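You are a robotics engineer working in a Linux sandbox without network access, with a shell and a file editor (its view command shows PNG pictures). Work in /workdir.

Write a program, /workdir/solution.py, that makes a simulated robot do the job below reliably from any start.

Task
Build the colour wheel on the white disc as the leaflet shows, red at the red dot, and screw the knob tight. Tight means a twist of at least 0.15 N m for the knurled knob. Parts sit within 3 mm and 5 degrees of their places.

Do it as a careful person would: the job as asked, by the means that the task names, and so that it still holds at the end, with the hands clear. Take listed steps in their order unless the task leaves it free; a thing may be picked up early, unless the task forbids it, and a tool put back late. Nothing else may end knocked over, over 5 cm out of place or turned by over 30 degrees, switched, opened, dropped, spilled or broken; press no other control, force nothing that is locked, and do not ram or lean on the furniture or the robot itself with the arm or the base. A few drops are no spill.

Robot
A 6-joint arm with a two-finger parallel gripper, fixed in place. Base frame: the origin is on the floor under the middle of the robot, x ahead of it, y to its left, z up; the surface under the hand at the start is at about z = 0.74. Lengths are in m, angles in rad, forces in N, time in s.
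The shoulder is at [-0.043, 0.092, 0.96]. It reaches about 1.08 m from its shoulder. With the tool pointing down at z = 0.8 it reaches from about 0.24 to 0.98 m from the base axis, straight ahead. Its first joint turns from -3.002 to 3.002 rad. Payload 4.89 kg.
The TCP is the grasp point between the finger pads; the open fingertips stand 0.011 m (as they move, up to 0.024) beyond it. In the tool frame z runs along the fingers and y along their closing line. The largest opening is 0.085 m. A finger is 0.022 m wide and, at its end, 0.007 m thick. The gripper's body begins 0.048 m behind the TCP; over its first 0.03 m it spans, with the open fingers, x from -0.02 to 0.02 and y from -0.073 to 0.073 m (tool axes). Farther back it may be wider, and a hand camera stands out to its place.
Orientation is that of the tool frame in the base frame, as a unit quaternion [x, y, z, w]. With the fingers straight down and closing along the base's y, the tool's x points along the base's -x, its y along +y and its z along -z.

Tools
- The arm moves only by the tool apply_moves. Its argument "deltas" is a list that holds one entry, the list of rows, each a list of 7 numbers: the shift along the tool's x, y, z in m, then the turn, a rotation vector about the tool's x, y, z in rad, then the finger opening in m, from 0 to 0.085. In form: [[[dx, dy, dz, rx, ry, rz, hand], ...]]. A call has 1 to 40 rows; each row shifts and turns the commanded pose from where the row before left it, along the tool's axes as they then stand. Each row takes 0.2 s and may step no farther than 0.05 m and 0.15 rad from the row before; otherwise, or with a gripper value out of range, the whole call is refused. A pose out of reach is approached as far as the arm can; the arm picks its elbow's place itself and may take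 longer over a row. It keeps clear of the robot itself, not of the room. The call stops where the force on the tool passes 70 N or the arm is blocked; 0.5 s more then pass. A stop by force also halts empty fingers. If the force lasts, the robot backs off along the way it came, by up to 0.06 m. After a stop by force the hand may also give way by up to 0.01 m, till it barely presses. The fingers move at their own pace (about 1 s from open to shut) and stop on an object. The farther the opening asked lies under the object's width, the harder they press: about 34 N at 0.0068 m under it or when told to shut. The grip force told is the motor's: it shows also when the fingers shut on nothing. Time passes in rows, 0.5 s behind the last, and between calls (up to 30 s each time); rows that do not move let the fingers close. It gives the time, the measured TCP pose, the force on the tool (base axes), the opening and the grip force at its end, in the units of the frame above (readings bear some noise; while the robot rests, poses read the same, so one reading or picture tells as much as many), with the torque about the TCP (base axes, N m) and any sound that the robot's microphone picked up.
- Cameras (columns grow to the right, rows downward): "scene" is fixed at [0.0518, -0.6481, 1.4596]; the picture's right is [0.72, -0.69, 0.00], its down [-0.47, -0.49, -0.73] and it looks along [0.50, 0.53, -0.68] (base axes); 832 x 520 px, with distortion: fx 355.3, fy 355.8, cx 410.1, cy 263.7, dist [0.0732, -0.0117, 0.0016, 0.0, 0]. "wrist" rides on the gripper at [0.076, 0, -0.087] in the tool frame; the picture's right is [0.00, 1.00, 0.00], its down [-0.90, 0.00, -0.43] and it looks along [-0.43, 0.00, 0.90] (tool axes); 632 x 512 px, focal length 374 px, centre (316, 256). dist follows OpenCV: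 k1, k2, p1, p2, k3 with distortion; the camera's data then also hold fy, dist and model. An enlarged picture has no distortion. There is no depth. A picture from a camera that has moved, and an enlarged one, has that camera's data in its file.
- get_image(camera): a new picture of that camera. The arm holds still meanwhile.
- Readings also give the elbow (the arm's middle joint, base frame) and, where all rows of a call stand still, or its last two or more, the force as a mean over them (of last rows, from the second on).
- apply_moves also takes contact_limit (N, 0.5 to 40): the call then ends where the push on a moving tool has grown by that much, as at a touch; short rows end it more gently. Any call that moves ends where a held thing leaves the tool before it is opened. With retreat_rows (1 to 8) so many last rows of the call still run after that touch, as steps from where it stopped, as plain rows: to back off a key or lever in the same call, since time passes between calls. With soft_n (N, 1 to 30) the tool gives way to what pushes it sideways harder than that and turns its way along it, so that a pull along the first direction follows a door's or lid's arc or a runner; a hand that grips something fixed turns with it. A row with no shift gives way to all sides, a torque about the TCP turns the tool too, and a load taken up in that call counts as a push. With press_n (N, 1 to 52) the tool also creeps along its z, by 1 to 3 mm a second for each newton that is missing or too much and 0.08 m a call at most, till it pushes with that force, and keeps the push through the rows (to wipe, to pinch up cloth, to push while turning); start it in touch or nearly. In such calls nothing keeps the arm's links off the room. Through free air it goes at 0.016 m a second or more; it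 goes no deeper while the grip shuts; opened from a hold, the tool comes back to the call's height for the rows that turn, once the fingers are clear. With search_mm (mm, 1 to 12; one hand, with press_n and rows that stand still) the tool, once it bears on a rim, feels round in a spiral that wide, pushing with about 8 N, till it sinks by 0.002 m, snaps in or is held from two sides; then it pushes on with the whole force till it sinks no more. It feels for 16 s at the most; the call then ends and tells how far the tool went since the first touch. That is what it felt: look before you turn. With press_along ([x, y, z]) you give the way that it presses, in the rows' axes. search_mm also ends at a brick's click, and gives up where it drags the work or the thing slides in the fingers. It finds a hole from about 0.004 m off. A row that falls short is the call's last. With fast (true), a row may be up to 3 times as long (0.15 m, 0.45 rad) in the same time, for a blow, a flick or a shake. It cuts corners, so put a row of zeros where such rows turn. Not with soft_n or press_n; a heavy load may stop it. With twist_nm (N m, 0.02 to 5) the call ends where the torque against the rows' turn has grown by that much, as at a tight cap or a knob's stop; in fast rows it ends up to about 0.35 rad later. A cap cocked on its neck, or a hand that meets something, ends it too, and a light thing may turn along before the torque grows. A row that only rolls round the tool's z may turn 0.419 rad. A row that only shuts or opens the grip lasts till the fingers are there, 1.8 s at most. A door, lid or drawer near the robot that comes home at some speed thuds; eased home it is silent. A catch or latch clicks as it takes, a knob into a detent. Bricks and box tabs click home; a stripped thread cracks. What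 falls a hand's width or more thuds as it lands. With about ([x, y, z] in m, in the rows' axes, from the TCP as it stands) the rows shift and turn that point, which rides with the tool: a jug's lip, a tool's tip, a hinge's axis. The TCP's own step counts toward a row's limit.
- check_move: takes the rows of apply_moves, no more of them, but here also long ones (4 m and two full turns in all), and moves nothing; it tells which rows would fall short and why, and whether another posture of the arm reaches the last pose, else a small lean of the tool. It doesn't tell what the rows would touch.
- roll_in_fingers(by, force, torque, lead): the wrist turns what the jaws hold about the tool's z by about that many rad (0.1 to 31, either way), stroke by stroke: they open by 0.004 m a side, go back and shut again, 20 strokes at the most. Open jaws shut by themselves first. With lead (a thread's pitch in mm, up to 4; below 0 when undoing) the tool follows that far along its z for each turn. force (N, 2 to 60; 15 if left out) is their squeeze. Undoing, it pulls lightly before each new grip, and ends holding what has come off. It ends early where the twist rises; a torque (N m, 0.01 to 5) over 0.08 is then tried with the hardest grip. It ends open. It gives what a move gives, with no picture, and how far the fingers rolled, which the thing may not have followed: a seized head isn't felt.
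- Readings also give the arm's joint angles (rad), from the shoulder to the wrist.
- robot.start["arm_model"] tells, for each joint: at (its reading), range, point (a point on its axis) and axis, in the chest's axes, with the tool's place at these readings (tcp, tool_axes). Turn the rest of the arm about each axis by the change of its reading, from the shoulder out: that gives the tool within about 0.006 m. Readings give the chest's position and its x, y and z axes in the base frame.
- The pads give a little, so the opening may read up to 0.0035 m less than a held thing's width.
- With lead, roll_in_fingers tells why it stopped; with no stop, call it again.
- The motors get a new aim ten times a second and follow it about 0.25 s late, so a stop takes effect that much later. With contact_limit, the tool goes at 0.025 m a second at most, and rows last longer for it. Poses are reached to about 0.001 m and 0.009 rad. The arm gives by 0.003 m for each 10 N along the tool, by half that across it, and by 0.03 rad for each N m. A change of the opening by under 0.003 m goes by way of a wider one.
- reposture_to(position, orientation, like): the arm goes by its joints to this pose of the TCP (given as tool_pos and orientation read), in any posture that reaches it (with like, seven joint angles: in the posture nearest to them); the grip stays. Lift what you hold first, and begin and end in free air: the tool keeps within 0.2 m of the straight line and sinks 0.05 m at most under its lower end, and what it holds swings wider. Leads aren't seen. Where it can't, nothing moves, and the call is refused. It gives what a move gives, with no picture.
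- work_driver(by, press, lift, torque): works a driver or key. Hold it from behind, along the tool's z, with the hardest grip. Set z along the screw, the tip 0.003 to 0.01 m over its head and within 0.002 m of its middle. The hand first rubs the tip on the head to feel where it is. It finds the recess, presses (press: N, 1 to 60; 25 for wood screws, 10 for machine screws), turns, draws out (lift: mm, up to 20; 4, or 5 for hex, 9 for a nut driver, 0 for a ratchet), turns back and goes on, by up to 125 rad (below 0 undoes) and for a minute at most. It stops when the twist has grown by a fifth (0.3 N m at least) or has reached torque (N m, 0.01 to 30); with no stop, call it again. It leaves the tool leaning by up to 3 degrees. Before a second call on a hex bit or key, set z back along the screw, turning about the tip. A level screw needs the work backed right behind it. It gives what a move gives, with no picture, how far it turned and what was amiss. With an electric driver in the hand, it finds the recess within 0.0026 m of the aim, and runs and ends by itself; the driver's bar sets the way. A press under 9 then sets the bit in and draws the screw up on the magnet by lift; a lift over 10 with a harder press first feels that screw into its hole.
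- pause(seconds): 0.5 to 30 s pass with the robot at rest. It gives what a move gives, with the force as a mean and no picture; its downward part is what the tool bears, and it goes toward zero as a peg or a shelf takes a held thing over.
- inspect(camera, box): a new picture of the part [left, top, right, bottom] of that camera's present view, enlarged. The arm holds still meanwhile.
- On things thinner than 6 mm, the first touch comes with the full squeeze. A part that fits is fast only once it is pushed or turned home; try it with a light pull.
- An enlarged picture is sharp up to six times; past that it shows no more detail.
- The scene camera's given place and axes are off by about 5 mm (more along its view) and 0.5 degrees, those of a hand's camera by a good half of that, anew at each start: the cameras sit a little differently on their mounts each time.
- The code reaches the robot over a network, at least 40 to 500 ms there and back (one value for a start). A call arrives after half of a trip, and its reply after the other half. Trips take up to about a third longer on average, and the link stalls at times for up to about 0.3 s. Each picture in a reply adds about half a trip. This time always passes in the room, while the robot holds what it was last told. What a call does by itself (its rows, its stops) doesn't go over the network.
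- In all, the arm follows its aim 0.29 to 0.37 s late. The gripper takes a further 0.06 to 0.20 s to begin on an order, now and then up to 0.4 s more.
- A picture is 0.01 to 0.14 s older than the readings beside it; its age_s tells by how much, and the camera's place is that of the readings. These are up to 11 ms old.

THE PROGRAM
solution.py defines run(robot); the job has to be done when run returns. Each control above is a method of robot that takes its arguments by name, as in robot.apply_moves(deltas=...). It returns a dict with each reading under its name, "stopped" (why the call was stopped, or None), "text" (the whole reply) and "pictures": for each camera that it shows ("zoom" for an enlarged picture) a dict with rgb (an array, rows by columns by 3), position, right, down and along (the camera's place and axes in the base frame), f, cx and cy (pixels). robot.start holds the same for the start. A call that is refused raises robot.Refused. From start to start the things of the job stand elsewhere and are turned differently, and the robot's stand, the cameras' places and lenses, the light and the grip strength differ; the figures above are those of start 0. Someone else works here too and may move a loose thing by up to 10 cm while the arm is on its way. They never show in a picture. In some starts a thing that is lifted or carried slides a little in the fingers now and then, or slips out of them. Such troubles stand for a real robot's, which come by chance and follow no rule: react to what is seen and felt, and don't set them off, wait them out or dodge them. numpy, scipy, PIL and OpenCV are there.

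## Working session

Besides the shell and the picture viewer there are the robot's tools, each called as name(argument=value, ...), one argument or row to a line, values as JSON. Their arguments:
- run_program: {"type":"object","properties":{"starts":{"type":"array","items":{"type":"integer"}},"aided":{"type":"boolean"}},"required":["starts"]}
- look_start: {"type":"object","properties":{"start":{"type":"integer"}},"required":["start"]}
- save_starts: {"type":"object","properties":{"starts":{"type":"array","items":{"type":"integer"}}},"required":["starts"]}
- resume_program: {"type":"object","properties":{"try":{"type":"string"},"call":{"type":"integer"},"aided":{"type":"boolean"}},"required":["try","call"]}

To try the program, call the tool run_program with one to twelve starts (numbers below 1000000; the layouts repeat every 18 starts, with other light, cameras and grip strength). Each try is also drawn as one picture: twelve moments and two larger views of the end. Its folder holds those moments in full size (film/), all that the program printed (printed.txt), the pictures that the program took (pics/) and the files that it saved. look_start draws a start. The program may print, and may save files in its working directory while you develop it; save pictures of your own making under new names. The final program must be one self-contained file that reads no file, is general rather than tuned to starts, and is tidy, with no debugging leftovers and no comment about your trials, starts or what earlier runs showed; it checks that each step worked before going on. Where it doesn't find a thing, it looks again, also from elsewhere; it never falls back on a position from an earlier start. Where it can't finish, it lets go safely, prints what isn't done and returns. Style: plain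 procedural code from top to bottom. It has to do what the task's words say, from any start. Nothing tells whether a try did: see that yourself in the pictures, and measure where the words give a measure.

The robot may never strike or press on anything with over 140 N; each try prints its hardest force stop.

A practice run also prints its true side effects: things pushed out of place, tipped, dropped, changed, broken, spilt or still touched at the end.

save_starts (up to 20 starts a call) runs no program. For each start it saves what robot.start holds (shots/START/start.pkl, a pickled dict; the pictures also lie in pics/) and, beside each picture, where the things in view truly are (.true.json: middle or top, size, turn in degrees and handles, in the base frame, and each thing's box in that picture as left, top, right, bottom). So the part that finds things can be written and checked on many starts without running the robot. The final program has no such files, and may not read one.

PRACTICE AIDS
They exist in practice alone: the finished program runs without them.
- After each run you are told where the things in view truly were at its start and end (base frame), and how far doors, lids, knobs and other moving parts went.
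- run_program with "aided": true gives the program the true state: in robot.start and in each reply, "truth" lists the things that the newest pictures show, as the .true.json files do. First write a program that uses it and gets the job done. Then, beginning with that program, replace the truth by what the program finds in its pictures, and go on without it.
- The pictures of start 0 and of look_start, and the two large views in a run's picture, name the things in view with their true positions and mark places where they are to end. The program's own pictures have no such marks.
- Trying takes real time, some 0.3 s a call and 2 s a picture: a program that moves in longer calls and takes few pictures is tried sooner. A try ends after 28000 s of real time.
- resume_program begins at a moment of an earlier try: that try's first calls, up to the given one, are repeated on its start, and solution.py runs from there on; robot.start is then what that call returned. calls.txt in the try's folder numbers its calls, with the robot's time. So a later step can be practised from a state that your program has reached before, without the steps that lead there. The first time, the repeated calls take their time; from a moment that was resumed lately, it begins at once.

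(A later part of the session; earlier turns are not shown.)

```bash
cd /workdir; sed -n 400,780p dev/p3_job.py
```

```text
        return [(k % 2 * 0.3, (0, 0), k * np.pi / 3, 0.022, 0.034, 0.0058, True) for k in range(6)]
    ways = []
    for flip in (0, np.pi):
        ways += [(abs(x) * 50, (x, 0), flip, BLOCK_WIDTH, 0.063, 0.004, True) for x in (0, -0.003, 0.003)]
        for skew, low in product(np.radians([0, -8, 8, -16, 16]), (0.002, 0.007)):
            cost = 1 + 4 * abs(skew) + 100 * low
            ways += [(cost + 50 * abs(x), (x, 0), flip + skew, BLOCK_WIDTH, 0.063 + 0.05 * abs(skew), low, False)
                     for x in (0, -0.009, 0.009)]
            ways += [(cost + 0.5, (0.0054 * side, 0.013), flip - side * np.radians(67.5) + skew,
                      0.069, OPEN, low, False) for side in (-1, 1)]
    return ways


def grip_pose(pose, way, lean):
    """The tool's pose for a hold, leant about the fingers' closing line."""
    _, middle, yaw, width, _, low, _ = way
    tips = flat_pose(*middle, low + 0.011 * abs(np.sin(lean)), yaw) @ flat_pose(0.01 * np.sin(lean), 0, 0)
    axes = DOWN @ rotation((0, -lean, 0))
    return pose @ tips @ make_pose(-tip_length(width) * axes[:, 2], axes)


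def seat_goal(job, name, grip, shift=(0.0, 0.0, 0.0)):
    """The tool's pose that puts a part, held so, in its place (or this far from it)."""
    seat, period = shifted(job.disc @ seat_in_disc(name), shift), SHAPES[name].period or np.pi / 18
    turns = np.arange(0, 2 * np.pi - 0.01, period)
    goals = [seat @ flat_pose(0, 0, 0, turn) @ np.linalg.inv(grip) for turn in turns]
    return within_reach(min(goals, key=lambda goal: abs(roll_of(goal))), seat[:3, 3] + 0.004 * UP)


def plan_grip(job, name):
    """The best hold for a loose part: its way and lean, and whether it can go straight to its place.

    A part that lies upside down is best held at a slant, from which it can be stood on edge.
    """
    pose, base, points, plans = job.loose[name], footing(job, name), obstacles(job, name), []
    flat = pose[2, 3] < job.table + 0.002 and tilt_of(pose) < 0.04
    upside_down = pose[2, 2] < 0 and not on_edge(pose)
    for way in holds(name, pose):
        tools = {lean: grip_pose(base, way, lean) for lean in MOST_LEAN * np.arange(-15, 16) / 15}
        leans = [lean for lean, tool in tools.items() if spare_reach(tool) > 0.003 and tilt_of(tool) < 1.2 * MOST_LEAN]
        if not leans or (name, way[1:3]) in job.failed:
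            continue
        least = min(leans, key=lambda lean: tilt_of(tools[lean]) + 0.5 * abs(lean))
        for lean in {least, leans[0]} if upside_down else {least}:
            tool = tools[lean]
            if abs(roll_of(tool)) > ROLL_LIMIT - 0.3 * tilt_of(tool):
                continue
            seat_roll = abs(roll_of(seat_goal(job, name, np.linalg.inv(tool) @ pose))) if flat else np.inf
            direct = way[6] and lean == 0 and seat_roll < ROLL_LIMIT
            hand = np.vstack([transform(tool, box_corners(box)) for box in finger_boxes(way[3]) + BODY_BOXES])
            room = min(clearance(tool, way[4], points), 10 * (hand[:, 2].min() - job.table))
            cost = (way[0] + 3 * tilt_of(tool) + 0.1 * abs(roll_of(tool)) + (0.1 * seat_roll if direct else 2)
                    + 20 * max(0, 0.012 - room) + 1500 * max(0, 0.002 - room) + 8 * upside_down * lean)
            plans.append((cost, way, lean, direct))
    if not plans:
        raise RuntimeError(f"the {name} part lies out of the hand's reach")
    return min(plans, key=lambda plan: plan[0])[1:]


# ---------------------------------------------------------------- picking up and setting down

def still_held(job):
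    """Whether the part is still between the fingers; if not, it counts as loose about where it fell."""
    if job.holding and (job.width < job.held_width - 0.006 or "left the tool" in (job.reply["stopped"] or "")):
        print(f"the {job.holding} part slipped out of the fingers")
        job.loose[job.holding], job.holding = job.tool @ job.grip, None
    return job.holding is not None


def let_go(job):
    set_fingers(job, job.width + 0.009)
    job.holding = None


def measure(view, name, expected, of_load=False):
    """A part's pose near the expected one, tilted or sunk only where that plainly fits better."""
    shape = SHAPES[name]
    spin = () if shape is KNOB else (5,)
    flat = fit([view], shape, expected, (0, 1, *spin), 0.005, of_load)
    free = max((fit([view], shape, shifted(expected, -drop * UP), (0, 1, 2, 3, 4, *spin), 0.006, of_load)
                for drop in (0.0, 0.003, 0.006)), key=lambda found: found[1])
    return free if free[1] > flat[1] + (0.15 if shape is KNOB else 0.08) else flat


def pick_up(job, name):
    """Grip a loose part where a last look shows it. Gives whether the hold is fit for assembly.

    Afterwards job.holding tells whether anything was gripped at all.
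    """
    way, lean, direct = plan_grip(job, name)
    planned, base = job.loose[name], footing(job, name)
    job.opening = OPEN
    travel(job, within_reach(shifted(grip_pose(base, way, lean), 0.04 * base[:3, 2])))
    view = look(job)
    pose, agreement = measure(view, name, planned)
    if agreement < (0.45 if on_edge(planned) else 0.6) or name_of(view, SHAPES[name], pose) != name:
        job.failed.append((name, way[1:3]))
        locate(job, name)
        return False
    job.loose[name] = pose
    if name != "pointer" and not on_edge(pose) and shows_underside(view, SHAPES[name], pose):
        print(f"the {name} part lies upside down")
        job.loose[name] = turned_over(SHAPES[name], pose @ flat_pose(0, 0, COLLAR_HEIGHT * (name == "knob")))
        way, lean, direct = plan_grip(job, name)
        travel(job, within_reach(shifted(grip_pose(footing(job, name), way, lean), 0.04 * pose[:3, 2])))
    elif abs(pose[2, 3] - planned[2, 3]) > 0.004 or np.linalg.norm(turn_between(planned, pose)) > 0.1:
        return False

    base = footing(job, name)
    goal = grip_pose(base, way, lean)
    above = within_reach(shifted(goal, 0.017 * base[:3, 2]))
    job.opening = way[4]
    move(job, above, step=0.008, still=2)
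    align(job, above)
    blocked = move(job, goal, step=0.002, contact_limit=5.0)
    if not blocked:
        set_fingers(job, way[3] - 0.012)
    if blocked or not -0.004 < job.width - way[3] < (0.0025 if direct else 0.014):
        print(f"the fingers did not get hold of the {name} part")
        set_fingers(job, way[4])
        job.failed.append((name, way[1:3]))
        locate(job, name)
        return False
    job.holding, job.held_width = name, job.width
    job.grip = np.linalg.inv(job.tool) @ job.loose.pop(name)
    if direct:
        job.grip[1, 3] = 0.0  # the fingers have centred it
    job.failed.clear()
    return direct


def free_spot(job):
    """A pose of the tool that sets the held part down clear of the rest and in easy reach.

    The part is turned as nearly the right way up as the hand's lean allows.
    """
    part, points, back = job.tool @ job.grip, obstacles(job, job.holding), -job.tool[:3, 2]
    turn = swing(back, part[:3, 2] if angle_between(back, part[:3, 2]) < 3.4 * MOST_LEAN else -part[:3, 2])
    lean = min(np.linalg.norm(turn), MOST_LEAN + 0.05)
    level = rotation(swing(rotation(turn * lean / max(np.linalg.norm(turn), 1e-6)) @ back, UP)) @ part[:3, :3]
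    height = job.table - np.vstack(bodies(job.holding, make_pose(0, level)))[:, 2].min()
    yaws = [np.copysign(0.7, roll_of(job.tool))] if lean < 0.1 else np.radians([0, -60, 60, -120, 120, 180])
    spots = []
    for x in np.arange(job.area[..., 0].min(), job.area[..., 0].max(), 0.02):
        for y in np.arange(job.area[..., 1].min(), job.area[..., 1].max(), 0.02):
            spot = np.array([x, y, job.table])
            if depth_in_area(job, spot) > -0.02 and 0.42 < np.hypot(*(spot - SHOULDER)[:2]) < 0.88:
                room = np.linalg.norm(points[:, :2] - spot[:2], axis=1).min()
                wanted = 0.1 if lean > MOST_LEAN else 0.07
                spots.append((np.linalg.norm(spot - part[:3, 3]) + 15 * max(0, wanted - room), x, y))
    goals = []
    for (cost, x, y), yaw in product(sorted(spots)[:40], yaws):
        bearing = np.cross(outward(part[:3, 3]), outward((x, y)))[2]
        goal = make_pose((x, y, height), rotation((bearing + yaw) * UP) @ level) @ np.linalg.inv(job.grip)
        cost += 0.05 * abs(yaw) + 60 * max(0, 0.008 - clearance(goal, job.width + 0.01, points))
        beyond = abs(roll_of(goal)) > ROLL_LIMIT - 0.3 * tilt_of(goal) or spare_reach(goal) < 0.02
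        goals.append((cost + 5 * beyond, goal))
    return min(goals, key=lambda goal: goal[0])[1]


def carry(job, goal, **options):
    """Take the held part to a pose of the tool or just over it.

    It goes high enough to clear the things on the way even if it slides down to the fingertips.
    """
    points, path, heights = obstacles(job, job.holding), [job.aim] + waypoints(job.aim, goal, 0.02), []
    for tool in path:
        middle, load = (tool @ job.grip)[:2, 3], np.vstack(bodies(job.holding, tool @ job.grip))
        radius = np.linalg.norm(load[:, :2] - middle, axis=1).max() + 0.012
        near = np.linalg.norm(points[:, :2] - middle, axis=1) < radius
        lift = points[near, 2].max(initial=job.table + BLOCK_HEIGHT) + 0.019 - load[:, 2].min()
        while clearance(shifted(tool, lift * UP), job.width, points) < 0.006:
            lift += 0.004
        heights.append(tool[2, 3] + lift)
    heights[-1] = max(heights[-1], goal[2, 3])
    path = [within_reach(shifted(tool, (z - tool[2, 3]) * UP))
            for tool, z in zip(path, maximum_filter1d(heights, 3))]
    move(job, path[0], step=0.012)
    if still_held(job):
        move(job, *path[1:], step=0.03, **options)


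def lay_down(job):
    """Lay the held part on a free spot of the table."""
    name, goal = job.holding, free_spot(job)
    carry(job, goal)
    if still_held(job):
        move(job, shifted(goal, -0.012 * UP), step=0.004, contact_limit=4.0)
        job.loose[name] = job.tool @ job.grip
        let_go(job)
        move(job, within_reach(shifted(job.aim, -0.06 * job.aim[:3, 2])), step=0.01)


# ---------------------------------------------------------------- putting parts in their places

def bring_to_seat(job, name, height):
    """Carry the held part to this height over its place, by feel while the bare disc may have been moved."""
    goal = seat_goal(job, name, job.grip, height * UP)
    carry(job, goal, **({} if job.fitted else {"contact_limit": 5.0}))
    if still_held(job):
        move(job, goal, step=0.004, still=1, contact_limit=5.0)


def hover(job, name, height):
    """Bring the part over its place and measure both there. Gives whether all is set to put it in."""
    for _ in range(3):
        bring_to_seat(job, name, height)
        if not still_held(job):
            return False
        view = look(job)
        pose, agreement = measure(view, name, job.tool @ job.grip, of_load=True)
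        if agreement < 0.65:
            return False
        job.grip, view.load = np.linalg.inv(job.tool) @ pose, bodies(name, pose)
        pose, agreement = fit_disc(job, [view], job.disc)
        if agreement > 0.48:
            job.disc = pose
            goal = seat_goal(job, name, job.grip)
            return (tilt_of(job.grip) < np.radians(4) and abs(roll_of(goal)) < ROLL_LIMIT + 0.1
                    and clearance(goal, job.width, obstacles(job, name)) > 0.0005)
        find_disc(job)
    return False


def height_over_seat(job, name):
    return (job.tool @ job.grip)[2, 3] - (job.disc @ seat_in_disc(name))[2, 3]


def press(job, **options):
    note(job, job.robot.apply_moves(deltas=[[[0.0] * 6 + [job.opening]] * 12], **options))


def turn_true(job):
    """Turn the seated pointer back to its place, as its hub can turn in the fingers on the way down."""
    view, expected = look(job), job.tool @ job.grip
    pose, agreement = max((fit([view], POINTER, expected @ flat_pose(0, 0, 0, turn), of_load=True)
                           for turn in (0.0, -0.2, 0.2)), key=lambda found: found[1])
    turn = wrap(yaw_of(job.disc) - yaw_of(pose), POINTER.period)
    if agreement > 0.65 and abs(turn) > np.radians(1.5):
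        move(job, job.aim @ job.grip @ flat_pose(0, 0, 0, turn) @ np.linalg.inv(job.grip), still=2)


def put_in(job, name):
    """Lower the held part onto its peg or the stud and let go. Gives whether it went down."""
    if name in HUES:
        rim, rest, height = PEG_HEIGHT, 0.0012, 0.028
    else:
        rim = STUD_TOP - seat_in_disc(name)[2, 3]
        rest, height = (0.0015 if name == "pointer" else rim - 0.004), rim + 0.012
    for attempt in range(3):
        if not hover(job, name, height):
            return False
        blocked = None
        if name in HUES:  # come in from a little outside, where the neighbours leave more room
            out = (job.disc @ seat_in_disc(name))[:3, 1] * 0.004
            move(job, seat_goal(job, name, job.grip, out + 0.019 * UP), step=0.005)
            blocked = move(job, seat_goal(job, name, job.grip, out + 0.013 * UP), step=0.003, contact_limit=4.0)
        if not blocked:
            align(job, seat_goal(job, name, job.grip, (rim + 0.003) * UP))
            move(job, seat_goal(job, name, job.grip, -0.002 * UP), step=0.002, contact_limit=7.0)
        if still_held(job) and rest < height_over_seat(job, name) < rim + 0.002:
            press(job, press_n=10.0)
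        if attempt and still_held(job) and rim - 0.003 < height_over_seat(job, name) < rim + 0.002:
            press(job, press_n=7.0, search_mm=3.5)
        if not still_held(job):
            return False
        if height_over_seat(job, name) < rest:
            if name == "pointer":
                turn_true(job)
            let_go(job)
            return True
    return False


def seen_in_place(job, name, view):
    """Whether the view shows a part in its place on the disc; notes just where it sits."""
    shape, seat = SHAPES[name], job.disc @ seat_in_disc(name)
    top = make_shape(shape.height, shape.level, [], shape.loops, shape.solids * (name == "pointer"))
    reach, least = (0.001, 0.62) if shape is BLOCK else (0.004, 0.55)  # a block's neighbours are close by
    pose, agreement = fit([view], top, seat, FLAT, reach)
    if (agreement < least or name_of(view, shape, pose) != name
            or gap(pose, seat) > 0.0025 or abs(wrap(yaw_of(pose) - yaw_of(seat))) > np.radians(3.5)):
        return False
    job.fitted[name] = np.linalg.inv(job.disc) @ pose
    return True


def look_over(job, names):
    """Whether these fitted parts sit in their places; one that no view shows there counts as loose again."""
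    for roll in (0.0, 1.4, -1.4):
        view = view_disc(job, roll)
        names = [name for name in names if not seen_in_place(job, name, view)]
        if not names:
            return True
    for name in names:
        print(f"the {name} part does not sit in its place")
        del job.fitted[name]
        job.loose[name] = job.disc @ seat_in_disc(name)
    return False


def tighten(job):
    """Run the knob down the thread and twist it tight, then feel that it lies on the pointer."""
    for _ in range(4):
        stopped = note(job, job.robot.roll_in_fingers(by=25.0, torque=SNUG_TWIST, lead=KNOB_LEAD))
        job.opening = job.width
        if stopped and "torque asked for" in stopped:
            break
    else:
        raise RuntimeError("the knob's twist did not rise")
    for _ in range(2):  # short strokes, as the fingers or the disc may slide first
        note(job, job.robot.roll_in_fingers(by=0.3, torque=FINAL_TWIST, lead=KNOB_LEAD))
    rise(job, job.table + 0.12)
    expected = (job.disc @ seat_in_disc("knob"))[2, 3] + KNOB_HEIGHT
    top = touch_down(job, job.disc[:3, 3], expected, 0.0)
    if top is None or abs(top - expected) > 0.002:
        raise RuntimeError("the knob is not right down on the pointer")
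    job.fitted["knob"] = seat_in_disc("knob")


def fit_part(job, name):
    """One try at getting a part from where it lies into its place."""
    if name not in job.loose:
        locate(job, name)
    direct = pick_up(job, name)
    if not job.holding:
        return
    if not (direct and put_in(job, name)):
        if still_held(job):
            lay_down(job)
        locate(job, name)
        if name == "knob" and gap(job.loose[name], job.disc) > DISC_RADIUS:
            look_over(job, ["pointer"])  # a falling knob can turn it
    elif name == "knob":
        tighten(job)
    else:
        job.fitted[name] = seat_in_disc(name)
        look_over(job, list(job.fitted) if name in HUES else [name])


def assemble(job):
    """Fit the parts in their order, going back to any that is found out of its place."""
    tries = dict.fromkeys(PARTS, 0)
    while len(job.fitted) < len(PARTS):
        name = next(name for name in PARTS if name not in job.fitted)
        tries[name] += 1
        if tries[name] > 16:
            raise RuntimeError(f"the {name} part could not be put in its place")
        fit_part(job, name)
    if not look_over(job, PARTS[:-1]):
        raise RuntimeError("parts have left their places")


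def withdraw(job):
    """Lay down what the hand still holds and take it clear of the work."""
    if still_held(job):
        lay_down(job)
    set_fingers(job, job.width + 0.009)
    rise(job, job.table + 0.2)


def run(robot):
    job = SimpleNamespace(robot=robot, table=TABLE, mount=np.zeros(6), white=np.ones(3),
                          opening=OPEN, holding=None, grip=None, held_width=0.0,
                          disc=None, leaflet=None, area=None, loose={}, fitted={}, failed=[])
    note(job, robot.start)
    try:
        calibrate(job)
        survey(job)
        assemble(job)
        print("the wheel is built and the knob is tight")
    except (RuntimeError, robot.Refused) as trouble:
        print(f"stopped: {trouble}; not done: {', '.join(name for name in PARTS if name not in job.fitted)}")
    withdraw(job)
```

```bash
cd /workdir; sh dev/b.sh; cp dev/main.py solution.py; mkdir -p dev/v44; cp dev/p1_geometry.py dev/p2_vision.py dev/p3_job.py dev/main.py dev/v44/; awk 'length>120' solution.py; cat dev/fe.py; tail -5 dev/final_ends.txt; cat dev/t29.py; cat dev/drop.py
```

```text
import glob,json,sys,numpy as np
w=lambda a,p=360:(a+p/2)%p-p/2
for L in open(sys.argv[1]):
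    P=[list(map(float,p.split())) for p in L.split('|')]
    s,k0=P[0]; D=P[1]; B=np.array(P[2]).reshape(8,3); an=np.radians(D[2]-90-45*np.arange(8))
    e=1000*np.hypot(B[:,0]-D[0]-.066*np.cos(an),B[:,1]-D[1]-.066*np.sin(an)); a=abs(w(B[:,2]-D[2]-180+45*np.arange(8)))
    d=sorted(glob.glob('/workdir/runs/*_start%d'%s))[0]
    C=[l.split()[-1] for l in open(d+'/calls.txt')]
    F=sorted([f for f in glob.glob(d+'/pics/*.json') if not f.split('/')[-1].startswith('000_')],key=lambda f:int(f.split('/')[-1].split('_')[0]))
    n=C[:C.index('roll_in_fingers')].count('get_image')
    assert len(F)==C.count('get_image'),(len(F),C.count('get_image'))
    J=[json.load(open(f)) for f in F[n-2:n]]
    y=[np.degrees(np.arctan2(j['right'][1],j['right'][0])) for j in J]
    print(int(s),'blocks %.1f mm %.0f deg'%(e.max(),a.max()),'pointer %.0f deg'%w(P[3][0]-D[2],120),'knob past seat %.0f deg'%w(k0+y[1]-y[0]-P[4][2]),'rolls',C.count('roll_in_fingers'),[np.round(j['position'],3).tolist() for j in J])
1030 148 | .664 .339 -45 | .617 .293 135 .598 .339 90 .617 .386 45 .664 .405 0 .71 .386 -45 .73 .339 -90 .71 .293 -135 .663 .274 180 | -45 | .664 .339 145
1031 180 | .745 .342 -50 | .695 .3 130 .68 .348 85 .703 .393 40 .751 .408 -4 .796 .385 -49 .811 .337 -94 .787 .292 -140 .739 .276 175 | -49 | .745 .342 179
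1032 -114 | .793 .377 47 | .841 .332 -133 .795 .311 -178 .748 .329 137 .727 .375 92 .744 .422 47 .79 .443 2 .838 .425 -43 .859 .38 -88 | -73 | .793 .377 -119
1033 -37 | .735 .339 -45 | .688 .292 135 .669 .339 90 .688 .386 45 .735 .405 0 .782 .385 -45 .801 .339 -90 .781 .292 -135 .735 .273 -180 | -45 | .735 .339 -48
1034 37 | .684 -.223 -83 | .619 -.231 97 .632 -.182 52 .676 -.157 7 .725 -.171 -37 .75 -.214 -82 .736 -.263 -128 .692 -.288 -173 .644 -.275 142 | 157 | .684 -.223 14
exec(open('/workdir/dev/lib.py').read())
import re
from scipy.ndimage import uniform_filter1d
def prof(job,views):
    ring=transform(job.disc,np.stack([raised(circle(r,72),DISC_HEIGHT+0.012) for r in (0.018,0.022,0.026,0.03)]))
    E=[];S=[]
    for view in views:
        contrast=cv2.morphologyEx(view.lab[...,0],cv2.MORPH_GRADIENT,np.ones((3,3)))
        px=project(view,ring); seen=sample(unhidden(view)[...,None],px)[...,0]>0
        E.append(sample(contrast[...,None],px)[...,0]*seen); S.append(seen)
    return np.vstack(E),np.vstack(S)
for r,ss in ((43,(45,46,47,48)),(32,(27,28,29,30))):
  for s in ss:
    try: V=load(r,s)
    except IndexError: continue
    for n in map(int,re.findall(r'DROP knob V(\d+)',open(rundir(r,s)+'/log.txt').read())):
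        views=[dec(v) for v in V[n+1:n+4]]; job=jobof(views[0]); c=job.disc[:3,3]
        if len(views)<3 or max(np.linalg.norm(project(v,c)-[316,180]) for v in views)>170 or any(v.holding for v in views): continue
        t={t['name']:t for v in views for t in v.truth}; k=t['knurled knob']; d=np.array(k['centre'])-c
        sc,p=match(views[0],POINTER,c,TABLE+BOSS_TOP,0.06,0.001,1,within=0.003)[0]
        for v in views: v.load=bodies('pointer',p)
        E,S=prof(job,views)
        share=uniform_filter1d((E>8).mean(axis=0),13,mode='wrap'); e=uniform_filter1d(E.mean(axis=0),13,mode='wrap')
        b=lambda x:round(float(np.degrees(wrap(np.radians(5*x.argmax())+yaw_of(job.disc)-np.arctan2(d[1],d[0])))))
        print(s,n,'r=%.0f'%(1000*np.hypot(*d[:2])),'tilt',k['tilt'],'| pointer %.2f err %.0f'%(sc,np.degrees(wrap(yaw_of(p)-np.radians(t['three-armed pointer']['yaw']-90),2*np.pi/3))),'| mean max %.1f med %.1f err %d'%(e.max(),np.median(e),b(e)),'| share %.2f err %d'%(share.max(),b(share)),'floor %.1f'%np.median(E[S]))

# ======== development: drop each part during its carry
_dropped={}
_rng=np.random.default_rng()
_bts=bring_to_seat
def bring_to_seat(job,name,height):
    if _dropped.get(name,0)>=_N.get(name,_N['*']): return _bts(job,name,height)
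    _dropped[name]=_dropped.get(name,0)+1
    mv=globals()['move']; real=job.robot
    def fake_move(job,*targets,step=0.04,**k):
        if step!=0.03: return mv(job,*targets,step=step,**k)
        lo,hi=_R.get(name,_R['*'])
        ok=[n for n,w in enumerate(targets) if lo<gap(w,job.disc)<hi] or [0]
        i=_rng.choice(ok); hold=job.opening
        class Fake:
            def apply_moves(self,deltas,**k):
                rows=[list(r) for r in deltas[0]]; p=job.aim.copy(); n0=len(rows)-1
                for n,r in enumerate(rows):
                    p=p@make_pose(r[:3],rotation(r[3:6]))
                    if gap(p,targets[i])<.002: n0=n; break
                rows=rows[:n0+3]
                for r in rows[max(0,n0-1):]: r[6]=job.held_width+.02
                return real.apply_moves(deltas=[rows])
        job.robot=Fake(); mv(job,*targets[:38],step=.03); job.robot=real; job.aim=job.tool
        raise StopIteration
    globals()['move']=fake_move
    try: carry(job,seat_goal(job,name,job.grip,height*UP))
    except StopIteration: pass
    globals()['move']=mv
    if not job.holding: return
    job.opening=job.held_width+.02; set_fingers(job,job.opening)
    z=(job.tool@job.grip)[2,3]-job.table
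    h,job.holding=job.holding,None
    v=look_at(job,job.tool[:3,3],.3); r=real.get_image(camera='wrist'); job.holding=h
    for t in r.get('truth',[]):
        if name in t['name'].split(): print('DROP',name,'V%d'%v.n,'from %.0f'%(z*1000),'r=%.0f'%(1000*np.hypot(*(np.array(t['centre'][:2])-job.disc[:2,3]))),t['centre'],'tilt',t['tilt'],t['foot_top_z']); job.grip=np.linalg.inv(job.tool)@flat_pose(*t['centre'])@flat_pose(*_rng.normal(0,.02,2),0); _T[0]=t
    job.opening=0.0
    job.width=0.0
    if _T[0] and _T[0]['tilt']>70 and _STOP: raise RuntimeError('flipped')
_T=[None]; _STOP=True
```

run_program(
  starts=[2000,2001,2002,2003,2004,2005,2006,2007,2008,2009,2010,2011],
)

```text
start 2000: the program ran to its end; ended at 750 s after 252 calls; force stops 0; side effects: none; picture: runs/044_start2000/film.png
truly, at the start (base frame, m): wheel disc middle [0.646, 0.396, 0.773], turned -41.0 degrees; red colour block middle [0.738, 0.221, 0.748], turned -62.0 degrees; orange colour block middle [0.506, 0.52, 0.748], turned -49.0 degrees; yellow colour block middle [0.853, 0.246, 0.748], turned 80.0 degrees; green colour block middle [0.393, 0.587, 0.748], turned -110.0 degrees; teal colour block middle [0.544, 0.173, 0.748], turned 145.0 degrees; blue colour block middle [0.535, 0.621, 0.748], turned 17.0 degrees; purple colour block middle [0.435, 0.453, 0.748], turned -28.0 degrees; pink colour block middle [0.82, 0.099, 0.748], turned -71.0 degrees; three-armed pointer middle [0.347, 0.294, 0.747], turned 156.0 degrees; knurled knob middle [0.45, 0.232, 0.748], turned 94.0 degrees
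truly, at the end (base frame, m): wheel disc middle [0.645, 0.396, 0.773], turned -41.0 degrees; red colour block middle [0.601, 0.347, 0.77], turned 138.0 degrees; orange colour block middle [0.579, 0.392, 0.77], turned 94.0 degrees; yellow colour block middle [0.595, 0.44, 0.77], turned 49.0 degrees; green colour block middle [0.641, 0.462, 0.77], turned 3.0 degrees; teal colour block middle [0.688, 0.446, 0.77], turned -42.0 degrees; blue colour block middle [0.711, 0.401, 0.77], turned -86.0 degrees; purple colour block middle [0.694, 0.353, 0.77], turned -132.0 degrees; pink colour block middle [0.649, 0.331, 0.77], turned -176.0 degrees; three-armed pointer middle [0.658, 0.394, 0.786], turned 79.0 degrees; knurled knob middle [0.645, 0.396, 0.801], turned 89.0 degrees; leaflet middle [0.819, 0.565, 0.873], turned -45.0 degrees
the wheel is built and the knob is tight

start 2001: the program ran to its end; ended at 781 s after 295 calls; force stops 0; side effects: none; picture: runs/044_start2001/film.png
truly, at the start (base frame, m): wheel disc middle [0.779, 0.479, 0.773], turned 134.0 degrees; red colour block middle [0.708, 0.15, 0.748], turned -29.0 degrees; orange colour block middle [0.528, 0.581, 0.748], turned -44.0 degrees; yellow colour block middle [0.82, 0.214, 0.748], turned -111.0 degrees; green colour block middle [0.413, 0.503, 0.748], turned -167.0 degrees; teal colour block middle [0.979, 0.248, 0.748], turned 153.0 degrees; blue colour block middle [0.612, 0.655, 0.748], turned -86.0 degrees; purple colour block middle [0.562, 0.401, 0.748], turned -45.0 degrees; pink colour block middle [0.942, 0.336, 0.748], turned 47.0 degrees; three-armed pointer middle [0.581, 0.263, 0.747], turned -77.0 degrees; knurled knob middle [0.724, 0.272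, 0.748], turned 162.0 degrees
truly, at the end (base frame, m): wheel disc middle [0.778, 0.479, 0.773], turned 134.0 degrees; red colour block middle [0.825, 0.525, 0.77], turned -46.0 degrees; orange colour block middle [0.844, 0.478, 0.77], turned -91.0 degrees; yellow colour block middle [0.824, 0.431, 0.77], turned -136.0 degrees; green colour block middle [0.777, 0.413, 0.77], turned 179.0 degrees; teal colour block middle [0.731, 0.433, 0.77], turned 134.0 degrees; blue colour block middle [0.712, 0.48, 0.77], turned 89.0 degrees; purple colour block middle [0.732, 0.526, 0.77], turned 44.0 degrees; pink colour block middle [0.779, 0.545, 0.77], turned -1.0 degrees; three-armed pointer middle [0.781, 0.466, 0.786], turned 14.0 degrees; knurled knob middle [0.778, 0.479, 0.801], turned 166.0 degrees; leaflet middle [0.961, 0.635, 0.873], turned -45.0 degrees
the wheel is built and the knob is tight

start 2002: the program ran to its end; ended at 786 s after 281 calls; force stops 0; side effects: none; picture: runs/044_start2002/film.png
truly, at the start (base frame, m): wheel disc middle [0.665, 0.339, 0.773], turned -45.0 degrees; red colour block middle [0.792, 0.137, 0.748], turned 132.0 degrees; orange colour block middle [0.612, 0.539, 0.748], turned -34.0 degrees; yellow colour block middle [0.977, 0.212, 0.748], turned -60.0 degrees; green colour block middle [0.348, 0.21, 0.748], turned -39.0 degrees; teal colour block middle [0.611, 0.05, 0.748], turned -138.0 degrees; blue colour block middle [0.51, 0.632, 0.748], turned -115.0 degrees; purple colour block middle [0.46, 0.222, 0.748], turned -59.0 degrees; pink colour block middle [0.845, 0.224, 0.748], turned -138.0 degrees; three-armed pointer middle [0.453, 0.404, 0.747], turned 11.0 degrees;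 knurled knob middle [0.729, 0.091, 0.748], turned 148.0 degrees; brass spacer middle [0.859, -0.053, 0.746], turned -50.0 degrees; brass spacer middle [0.902, -0.095, 0.746], turned -40.0 degrees; pressure block middle [0.905, -0.007, 0.747], turned -41.0 degrees; pressure block middle [0.948, -0.049, 0.747], turned -49.0 degrees
truly, at the end (base frame, m): wheel disc middle [0.663, 0.339, 0.773], turned -46.0 degrees; red colour block middle [0.616, 0.293, 0.77], turned 134.0 degrees; orange colour block middle [0.597, 0.34, 0.77], turned 89.0 degrees; yellow colour block middle [0.617, 0.386, 0.77], turned 45.0 degrees; green colour block middle [0.664, 0.405, 0.77], turned 0.0 degrees; teal colour block middle [0.711, 0.385, 0.77], turned -46.0 degrees; blue colour block middle [0.729, 0.338, 0.77], turned -90.0 degrees; purple colour block middle [0.709, 0.292, 0.77], turned -136.0 degrees; pink colour block middle [0.663, 0.273, 0.77], turned 180.0 degrees; three-armed pointer middle [0.654, 0.33, 0.786], turned -45.0 degrees; knurled knob middle [0.663, 0.339, 0.801], turned 144.0 degrees; leaflet middle [0.845, 0.525, 0.873], turned -44.0 degrees
the wheel is built and the knob is tight

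start 2003: the program ran to its end; ended at 802 s after 279 calls; force stops 0; side effects: none; picture: runs/044_start2003/film.png
truly, at the start (base frame, m): wheel disc middle [0.746, 0.342, 0.773], turned -50.0 degrees; red colour block middle [0.817, 0.14, 0.748], turned -41.0 degrees; orange colour block middle [0.659, 0.515, 0.748], turned -50.0 degrees; yellow colour block middle [1.024, 0.218, 0.748], turned -54.0 degrees; green colour block middle [0.401, 0.216, 0.748], turned -67.0 degrees; teal colour block middle [0.668, 0.107, 0.748], turned 65.0 degrees; blue colour block middle [0.56, 0.621, 0.748], turned 84.0 degrees; purple colour block middle [0.494, 0.497, 0.748], turned 71.0 degrees; pink colour block middle [0.919, 0.11, 0.748], turned -123.0 degrees; three-armed pointer middle [0.538, 0.224, 0.747], turned 44.0 degrees; knurled knob middle [0.652, 0.199, 0.748], turned 180.0 degrees
truly, at the end (base frame, m): wheel disc middle [0.746, 0.342, 0.773], turned -50.0 degrees; red colour block middle [0.695, 0.3, 0.77], turned 130.0 degrees; orange colour block middle [0.68, 0.348, 0.77], turned 85.0 degrees; yellow colour block middle [0.703, 0.393, 0.77], turned 40.0 degrees; green colour block middle [0.751, 0.408, 0.77], turned -5.0 degrees; teal colour block middle [0.796, 0.384, 0.77], turned -50.0 degrees; blue colour block middle [0.811, 0.336, 0.77], turned -95.0 degrees; purple colour block middle [0.788, 0.291, 0.77], turned -140.0 degrees; pink colour block middle [0.739, 0.276, 0.77], turned 175.0 degrees; three-armed pointer middle [0.758, 0.337, 0.786], turned 70.0 degrees; knurled knob middle [0.746, 0.342, 0.801], turned 180.0 degrees; leaflet middle [0.925, 0.53, 0.873], turned -45.0 degrees
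the wheel is built and the knob is tight

start 2004: the program ran to its end; ended at 923 s after 309 calls; force stops 0; side effects: none; picture: runs/044_start2004/film.png
truly, at the start (base frame, m): wheel disc middle [0.793, 0.378, 0.773], turned 47.0 degrees; red colour block middle [0.877, 0.18, 0.748], turned 130.0 degrees; orange colour block middle [0.645, 0.551, 0.748], turned 154.0 degrees; yellow colour block middle [1.068, 0.278, 0.748], turned -123.0 degrees; green colour block middle [0.501, 0.546, 0.748], turned 38.0 degrees; teal colour block middle [0.665, 0.182, 0.748], turned 37.0 degrees; blue colour block middle [0.615, 0.675, 0.748], turned -72.0 degrees; purple colour block middle [0.585, 0.416, 0.748], turned 134.0 degrees; pink colour block middle [0.955, 0.252, 0.748], turned -60.0 degrees; three-armed pointer middle [0.574, 0.257, 0.747], turned 167.0 degrees; knurled knob middle [0.817, 0.13, 0.748], turned -114.0 degrees
truly, at the end (base frame, m): wheel disc middle [0.792, 0.378, 0.773], turned 46.0 degrees; red colour block middle [0.84, 0.333, 0.77], turned -134.0 degrees; orange colour block middle [0.794, 0.312, 0.77], turned -179.0 degrees; yellow colour block middle [0.747, 0.331, 0.77], turned 136.0 degrees; green colour block middle [0.726, 0.377, 0.77], turned 91.0 degrees; teal colour block middle [0.745, 0.424, 0.77], turned 46.0 degrees; blue colour block middle [0.791, 0.444, 0.77], turned 1.0 degrees; purple colour block middle [0.838, 0.426, 0.77], turned -44.0 degrees; pink colour block middle [0.858, 0.38, 0.77], turned -89.0 degrees; three-armed pointer middle [0.78, 0.375, 0.786], turned -74.0 degrees; knurled knob middle [0.792, 0.378, 0.801], turned -119.0 degrees; leaflet middle [0.961, 0.565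, 0.873], turned -45.0 degrees; thumb nut middle [1.061, 0.078, 0.748], turned -45.0 degrees
the blue part slipped out of the fingers
the pink part slipped out of the fingers
the wheel is built and the knob is tight

start 2005: the program ran to its end; ended at 803 s after 262 calls; force stops 0; side effects: none; picture: runs/044_start2005/film.png
truly, at the start (base frame, m): wheel disc middle [0.735, 0.34, 0.773], turned -45.0 degrees; red colour block middle [0.812, 0.168, 0.748], turned 113.0 degrees; orange colour block middle [0.603, 0.479, 0.748], turned -29.0 degrees; yellow colour block middle [0.942, 0.283, 0.748], turned -42.0 degrees; green colour block middle [0.436, 0.485, 0.748], turned 73.0 degrees; teal colour block middle [0.736, 0.062, 0.748], turned 121.0 degrees; blue colour block middle [0.686, 0.558, 0.748], turned -44.0 degrees; purple colour block middle [0.482, 0.283, 0.748], turned 52.0 degrees; pink colour block middle [0.913, 0.21, 0.748], turned -45.0 degrees; three-armed pointer middle [0.571, 0.192, 0.747], turned 24.0 degrees; knurled knob middle [0.864, 0.093, 0.748], turned -37.0 degrees
truly, at the end (base frame, m): wheel disc middle [0.735, 0.34, 0.773], turned -45.0 degrees; red colour block middle [0.688, 0.293, 0.77], turned 135.0 degrees; orange colour block middle [0.669, 0.34, 0.77], turned 89.0 degrees; yellow colour block middle [0.688, 0.386, 0.77], turned 45.0 degrees; green colour block middle [0.735, 0.406, 0.77], turned 0.0 degrees; teal colour block middle [0.782, 0.386, 0.77], turned -45.0 degrees; blue colour block middle [0.801, 0.339, 0.77], turned -90.0 degrees; purple colour block middle [0.781, 0.293, 0.77], turned -135.0 degrees; pink colour block middle [0.734, 0.274, 0.77], turned 180.0 degrees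; three-armed pointer middle [0.725, 0.331, 0.786], turned -45.0 degrees; knurled knob middle [0.735, 0.34, 0.801], turned -50.0 degrees; leaflet middle [0.905, 0.551, 0.873], turned -45.0 degrees
the wheel is built and the knob is tight

start 2006: the program ran to its end; ended at 722 s after 255 calls; force stops 0; side effects: none; picture: runs/044_start2006/film.png
truly, at the start (base frame, m): wheel disc middle [0.685, -0.224, 0.773], turned -83.0 degrees; red colour block middle [0.503, -0.48, 0.748], turned -108.0 degrees; orange colour block middle [0.697, -0.005, 0.748], turned 103.0 degrees; yellow colour block middle [0.773, -0.469, 0.748], turned -85.0 degrees; green colour block middle [0.508, 0.045, 0.748], turned -123.0 degrees; teal colour block middle [0.415, -0.284, 0.748], turned -40.0 degrees; blue colour block middle [0.81, 0.048, 0.748], turned -108.0 degrees; purple colour block middle [0.608, -0.023, 0.748], turned -79.0 degrees; pink colour block middle [0.64, -0.448, 0.748], turned -175.0 degrees; three-armed pointer middle [0.388, -0.126, 0.747], turned 116.0 degrees; knurled knob middle [0.508, -0.161, 0.748], turned 37.0 degrees
truly, at the end (base frame, m): wheel disc middle [0.685, -0.223, 0.773], turned -83.0 degrees; red colour block middle [0.619, -0.231, 0.77], turned 97.0 degrees; orange colour block middle [0.633, -0.182, 0.77], turned 52.0 degrees; yellow colour block middle [0.676, -0.158, 0.77], turned 7.0 degrees; green colour block middle [0.725, -0.171, 0.77], turned -38.0 degrees; teal colour block middle [0.75, -0.215, 0.77], turned -83.0 degrees; blue colour block middle [0.737, -0.264, 0.77], turned -127.0 degrees; purple colour block middle [0.693, -0.288, 0.77], turned -173.0 degrees; pink colour block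 middle [0.644, -0.275, 0.77], turned 142.0 degrees; three-armed pointer middle [0.689, -0.211, 0.786], turned 157.0 degrees; knurled knob middle [0.685, -0.223, 0.801], turned 14.0 degrees; leaflet middle [0.929, -0.23, 0.873], turned -90.0 degrees
the wheel is built and the knob is tight

start 2007: the program ran to its end; ended at 857 s after 280 calls; force stops 0; side effects: none; picture: runs/044_start2007/film.png
truly, at the start (base frame, m): wheel disc middle [0.301, 0.788, 0.773], turned -3.0 degrees; red colour block middle [0.619, 0.684, 0.748], turned 38.0 degrees; orange colour block middle [0.066, 0.78, 0.748], turned 44.0 degrees; yellow colour block middle [0.673, 0.813, 0.748], turned 5.0 degrees; green colour block middle [0.207, 0.565, 0.748], turned -59.0 degrees; teal colour block middle [0.483, 0.546, 0.748], turned 63.0 degrees; blue colour block middle [0.049, 0.907, 0.748], turned 97.0 degrees; purple colour block middle [0.12, 0.663, 0.748], turned -13.0 degrees; pink colour block middle [0.549, 0.826, 0.748], turned 167.0 degrees; three-armed pointer middle [0.335, 0.545, 0.747], turned -142.0 degrees; knurled knob middle [0.504, 0.725, 0.748], turned 9.0 degrees
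truly, at the end (base frame, m): wheel disc middle [0.301, 0.787, 0.773], turned -3.0 degrees; red colour block middle [0.297, 0.721, 0.77], turned 177.0 degrees; orange colour block middle [0.252, 0.743, 0.77], turned 132.0 degrees; yellow colour block middle [0.235, 0.79, 0.77], turned 87.0 degrees; green colour block middle [0.257, 0.836, 0.77], turned 42.0 degrees; teal colour block middle [0.304, 0.853, 0.77], turned -3.0 degrees; blue colour block middle [0.35, 0.831, 0.77], turned -48.0 degrees; purple colour block middle [0.366, 0.783, 0.77], turned -93.0 degrees; pink colour block middle [0.345, 0.738, 0.77], turned -138.0 degrees; three-armed pointer middle [0.29, 0.794, 0.786], turned -123.0 degrees; knurled knob middle [0.301, 0.787, 0.801], turned -8.0 degrees; leaflet middle [0.348, 1.03, 0.873], turned 1.0 degrees
the wheel is built and the knob is tight

start 2008: the program ran to its end; ended at 859 s after 321 calls; force stops 0; side effects: none; picture: runs/044_start2008/film.png
truly, at the start (base frame, m): wheel disc middle [0.781, 0.477, 0.773], turned -45.0 degrees; red colour block middle [0.847, 0.143, 0.748], turned 25.0 degrees; orange colour block middle [0.555, 0.222, 0.748], turned 150.0 degrees; yellow colour block middle [1.011, 0.26, 0.748], turned -133.0 degrees; green colour block middle [0.523, 0.398, 0.748], turned -24.0 degrees; teal colour block middle [0.721, 0.142, 0.748], turned 138.0 degrees; blue colour block middle [0.619, 0.699, 0.748], turned -61.0 degrees; purple colour block middle [0.505, 0.529, 0.748], turned -166.0 degrees; pink colour block middle [0.972, 0.395, 0.748], turned -1.0 degrees; three-armed pointer middle [0.655, 0.334, 0.747], turned -156.0 degrees; knurled knob middle [0.827, 0.254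, 0.748], turned 149.0 degrees
truly, at the end (base frame, m): wheel disc middle [0.781, 0.477, 0.773], turned -44.0 degrees; red colour block middle [0.735, 0.43, 0.77], turned 135.0 degrees; orange colour block middle [0.715, 0.477, 0.77], turned 91.0 degrees; yellow colour block middle [0.733, 0.523, 0.77], turned 46.0 degrees; green colour block middle [0.78, 0.543, 0.77], turned 1.0 degrees; teal colour block middle [0.827, 0.524, 0.77], turned -45.0 degrees; blue colour block middle [0.846, 0.478, 0.77], turned -89.0 degrees; purple colour block middle [0.828, 0.431, 0.77], turned -135.0 degrees; pink colour block middle [0.781, 0.411, 0.77], turned -179.0 degrees; three-armed pointer middle [0.777, 0.49, 0.786], turned -165.0 degrees; knurled knob middle [0.781, 0.477, 0.801], turned 153.0 degrees; leaflet middle [0.961, 0.635, 0.873], turned -45.0 degrees
the orange part slipped out of the fingers
the wheel is built and the knob is tight

start 2009: the program ran to its end; ended at 728 s after 259 calls; force stops 0; side effects: none; picture: runs/044_start2009/film.png
truly, at the start (base frame, m): wheel disc middle [0.691, -0.183, 0.773], turned -91.0 degrees; red colour block middle [0.597, -0.364, 0.748], turned -97.0 degrees; orange colour block middle [0.767, -0.001, 0.748], turned -127.0 degrees; yellow colour block middle [0.592, -0.515, 0.748], turned -32.0 degrees; green colour block middle [0.488, 0.028, 0.748], turned -123.0 degrees; teal colour block middle [0.416, -0.166, 0.748], turned 83.0 degrees; blue colour block middle [0.727, 0.125, 0.748], turned -29.0 degrees; purple colour block middle [0.606, -0.001, 0.748], turned -73.0 degrees; pink colour block middle [0.69, -0.413, 0.748], turned -78.0 degrees; three-armed pointer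 middle [0.505, -0.205, 0.747], turned 90.0 degrees; knurled knob middle [0.468, -0.358, 0.748], turned -176.0 degrees; leaflet middle [0.929, -0.18, 0.873], turned -90.0 degrees
truly, at the end (base frame, m): wheel disc middle [0.691, -0.182, 0.773], turned -91.0 degrees; red colour block middle [0.625, -0.181, 0.77], turned 90.0 degrees; orange colour block middle [0.645, -0.135, 0.77], turned 45.0 degrees; yellow colour block middle [0.691, -0.116, 0.77], turned 0.0 degrees; green colour block middle [0.738, -0.136, 0.77], turned -46.0 degrees; teal colour block middle [0.757, -0.183, 0.77], turned -90.0 degrees; blue colour block middle [0.737, -0.229, 0.77], turned -136.0 degrees; purple colour block middle [0.69, -0.248, 0.77], turned 179.0 degrees; pink colour block middle [0.644, -0.228, 0.77], turned 135.0 degrees; three-armed pointer middle [0.698, -0.193, 0.786], turned 29.0 degrees; knurled knob middle [0.691, -0.182, 0.801], turned -164.0 degrees; leaflet middle [0.929, -0.18, 0.873], turned -90.0 degrees
the wheel is built and the knob is tight

start 2010: the program ran to its end; ended at 860 s after 302 calls; force stops 0; side effects: none; picture: runs/044_start2010/film.png
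truly, at the start (base frame, m): wheel disc middle [0.347, 0.719, 0.773], turned 4.0 degrees; red colour block middle [0.522, 0.543, 0.748], turned 72.0 degrees; orange colour block middle [0.151, 0.667, 0.748], turned -15.0 degrees; yellow colour block middle [0.638, 0.852, 0.748], turned 40.0 degrees; green colour block middle [0.127, 0.475, 0.748], turned 32.0 degrees; teal colour block middle [0.388, 0.465, 0.748], turned 81.0 degrees; blue colour block middle [0.062, 0.878, 0.748], turned -80.0 degrees; purple colour block middle [0.017, 0.616, 0.748], turned 92.0 degrees; pink colour block middle [0.568, 0.756, 0.748], turned 171.0 degrees; three-armed pointer middle [0.266, 0.495, 0.747], turned -80.0 degrees; knurled knob middle [0.589, 0.554, 0.748], turned -5.0 degrees
truly, at the end (base frame, m): wheel disc middle [0.346, 0.718, 0.773], turned 4.0 degrees; red colour block middle [0.351, 0.652, 0.77], turned -176.0 degrees; orange colour block middle [0.303, 0.668, 0.77], turned 138.0 degrees; yellow colour block middle [0.281, 0.713, 0.77], turned 94.0 degrees; green colour block middle [0.297, 0.761, 0.77], turned 49.0 degrees; teal colour block middle [0.342, 0.784, 0.77], turned 4.0 degrees; blue colour block middle [0.39, 0.767, 0.77], turned -41.0 degrees; purple colour block middle [0.412, 0.722, 0.77], turned -86.0 degrees; pink colour block middle [0.396, 0.674, 0.77], turned -131.0 degrees; three-armed pointer middle [0.335, 0.724, 0.786], turned -117.0 degrees; knurled knob middle [0.346, 0.718, 0.801], turned -2.0 degrees; leaflet middle [0.345, 0.965, 0.873], turned -1.0 degrees; thumb nut middle [0.745, 0.705, 0.748], turned 0.0 degrees
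the pointer part does not sit in its place
the wheel is built and the knob is tight

start 2011: the program ran to its end; ended at 787 s after 281 calls; force stops 0; side effects: none; picture: runs/044_start2011/film.png
truly, at the start (base frame, m): wheel disc middle [0.66, -0.13, 0.773], turned -90.0 degrees; red colour block middle [0.506, -0.418, 0.748], turned -27.0 degrees; orange colour block middle [0.674, 0.051, 0.748], turned -82.0 degrees; yellow colour block middle [0.79, -0.443, 0.748], turned -180.0 degrees; green colour block middle [0.553, 0.072, 0.748], turned 59.0 degrees; teal colour block middle [0.389, -0.281, 0.748], turned -132.0 degrees; blue colour block middle [0.767, 0.064, 0.748], turned -146.0 degrees; purple colour block middle [0.449, 0.031, 0.748], turned 173.0 degrees; pink colour block middle [0.567, -0.31, 0.748], turned 68.0 degrees; three-armed pointer middle [0.382, -0.146, 0.747], turned -41.0 degrees; knurled knob middle [0.66, -0.383, 0.748], turned -42.0 degrees; brass spacer middle [0.52, -0.545, 0.746], turned -95.0 degrees
truly, at the end (base frame, m): wheel disc middle [0.602, -0.098, 0.773], turned -89.0 degrees; red colour block middle [0.537, -0.099, 0.77], turned 90.0 degrees; orange colour block middle [0.555, -0.052, 0.77], turned 45.0 degrees; yellow colour block middle [0.602, -0.032, 0.77], turned 1.0 degrees; green colour block middle [0.649, -0.051, 0.77], turned -44.0 degrees; teal colour block middle [0.668, -0.097, 0.77], turned -90.0 degrees; blue colour block middle [0.649, -0.144, 0.77], turned -135.0 degrees; purple colour block middle [0.603, -0.164, 0.77], turned -179.0 degrees; pink colour block middle [0.556, -0.145, 0.77], turned 136.0 degrees; three-armed pointer middle [0.589, -0.098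, 0.786], turned -89.0 degrees; knurled knob middle [0.602, -0.098, 0.801], turned -65.0 degrees; leaflet middle [0.929, -0.13, 0.873], turned -90.0 degrees
the wheel is built and the knob is tight
```

```bash
cd /workdir; cat dev/m_all.py; cat runs/044_start2011/calls.txt | head -60; ls runs/044_start2011 runs/044_start2011/film; ls runs/044_start2011/pics | head -80
```

```text
import glob,sys
from PIL import Image, ImageDraw
d=glob.glob('/workdir/runs/*_start%s'%sys.argv[1])[0]
C=[l.split() for l in open(d+'/calls.txt') if 'get_image' in l]
F=sorted([f for f in glob.glob(d+'/pics/*.png') if not f.split('/')[-1].startswith('000_')],key=lambda f:int(f.split('/')[-1].split('_')[0]))
a,b=int(sys.argv[2]),int(sys.argv[3]); n=int(sys.argv[4]) if len(sys.argv)>4 else 7
S=list(zip(range(len(F)),F,C))[a:b]; w=1400//n; h=w*512//632
W=Image.new('RGB',(n*w,-(-len(S)//n)*h))
for i,(k,f,c) in enumerate(S):
    im=Image.open(f).convert('RGB').resize((w,h)); D=ImageDraw.Draw(im); D.rectangle((0,0,105,12),fill='black'); D.text((2,1),'%d c%s %ss'%(k,c[0],c[1]),fill='yellow'); W.paste(im,(i%n*w,i//n*h))
W.save('/workdir/dev/m_%s.png'%sys.argv[1])
1 0.1 s get_image
2 3.3 s apply_moves
3 3.5 s get_image
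4 7.8 s apply_moves
5 15.3 s apply_moves
6 16.7 s apply_moves
7 17.9 s apply_moves
8 19.4 s apply_moves
9 19.6 s get_image
10 23.7 s apply_moves
11 23.9 s get_image
12 25.9 s apply_moves
13 26.1 s get_image
14 30.3 s apply_moves
15 30.5 s get_image
16 37.8 s apply_moves
17 38.0 s get_image
18 41.2 s apply_moves
19 41.5 s get_image
20 44.0 s apply_moves
21 51.6 s apply_moves
22 52.9 s apply_moves
23 54.1 s apply_moves
24 55.7 s apply_moves
25 55.8 s get_image
26 59.9 s apply_moves
27 60.1 s get_image
28 62.2 s apply_moves
29 62.3 s get_image
30 66.4 s apply_moves
31 66.6 s get_image
32 72.3 s apply_moves
33 72.5 s get_image
34 74.8 s apply_moves
35 75.0 s get_image
36 77.0 s apply_moves
37 77.2 s get_image
38 79.9 s apply_moves
39 80.1 s get_image
40 82.4 s apply_moves
41 82.6 s get_image
42 84.3 s apply_moves
43 84.5 s get_image
44 116.7 s apply_moves
45 118.3 s apply_moves
46 118.5 s get_image
47 121.0 s apply_moves
48 122.9 s apply_moves
49 124.7 s apply_moves
50 127.2 s apply_moves
51 129.0 s apply_moves
52 130.5 s apply_moves
53 144.2 s apply_moves
54 145.8 s apply_moves
55 146.0 s get_image
56 148.0 s apply_moves
57 149.4 s apply_moves
58 152.0 s apply_moves
59 154.1 s apply_moves
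60 156.1 s apply_moves
runs/044_start2011:
calls.txt
film
film.png
pics
printed.txt
solution.py

runs/044_start2011/film:
00_0s.png
01_24s.png
02_52s.png
03_80s.png
04_152s.png
05_192s.png
06_243s.png
07_302s.png
08_376s.png
09_464s.png
10_575s.png
11_787s.png
000_scene.json
000_scene.png
000_wrist.json
000_wrist.png
001_scene.json
001_scene.png
003_wrist.json
003_wrist.png
011_wrist.json
011_wrist.png
014_wrist.json
014_wrist.png
016_wrist.json
016_wrist.png
019_wrist.json
019_wrist.png
022_wrist.json
022_wrist.png
024_wrist.json
024_wrist.png
032_wrist.json
032_wrist.png
035_wrist.json
035_wrist.png
037_wrist.json
037_wrist.png
040_wrist.json
040_wrist.png
043_wrist.json
043_wrist.png
045_wrist.json
045_wrist.png
047_wrist.json
047_wrist.png
050_wrist.json
050_wrist.png
052_wrist.json
052_wrist.png
054_wrist.json
054_wrist.png
058_wrist.json
058_wrist.png
069_wrist.json
069_wrist.png
084_wrist.json
084_wrist.png
087_wrist.json
087_wrist.png
099_wrist.json
099_wrist.png
112_wrist.json
112_wrist.png
116_wrist.json
116_wrist.png
129_wrist.json
129_wrist.png
139_wrist.json
139_wrist.png
142_wrist.json
142_wrist.png
152_wrist.json
152_wrist.png
165_wrist.json
165_wrist.png
168_wrist.json
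168_wrist.png
179_wrist.json
179_wrist.png
190_wrist.json
190_wrist.png
194_wrist.json
194_wrist.png
205_wrist.json
205_wrist.png
218_wrist.json
218_wrist.png
221_wrist.json
221_wrist.png
233_wrist.json
233_wrist.png
```

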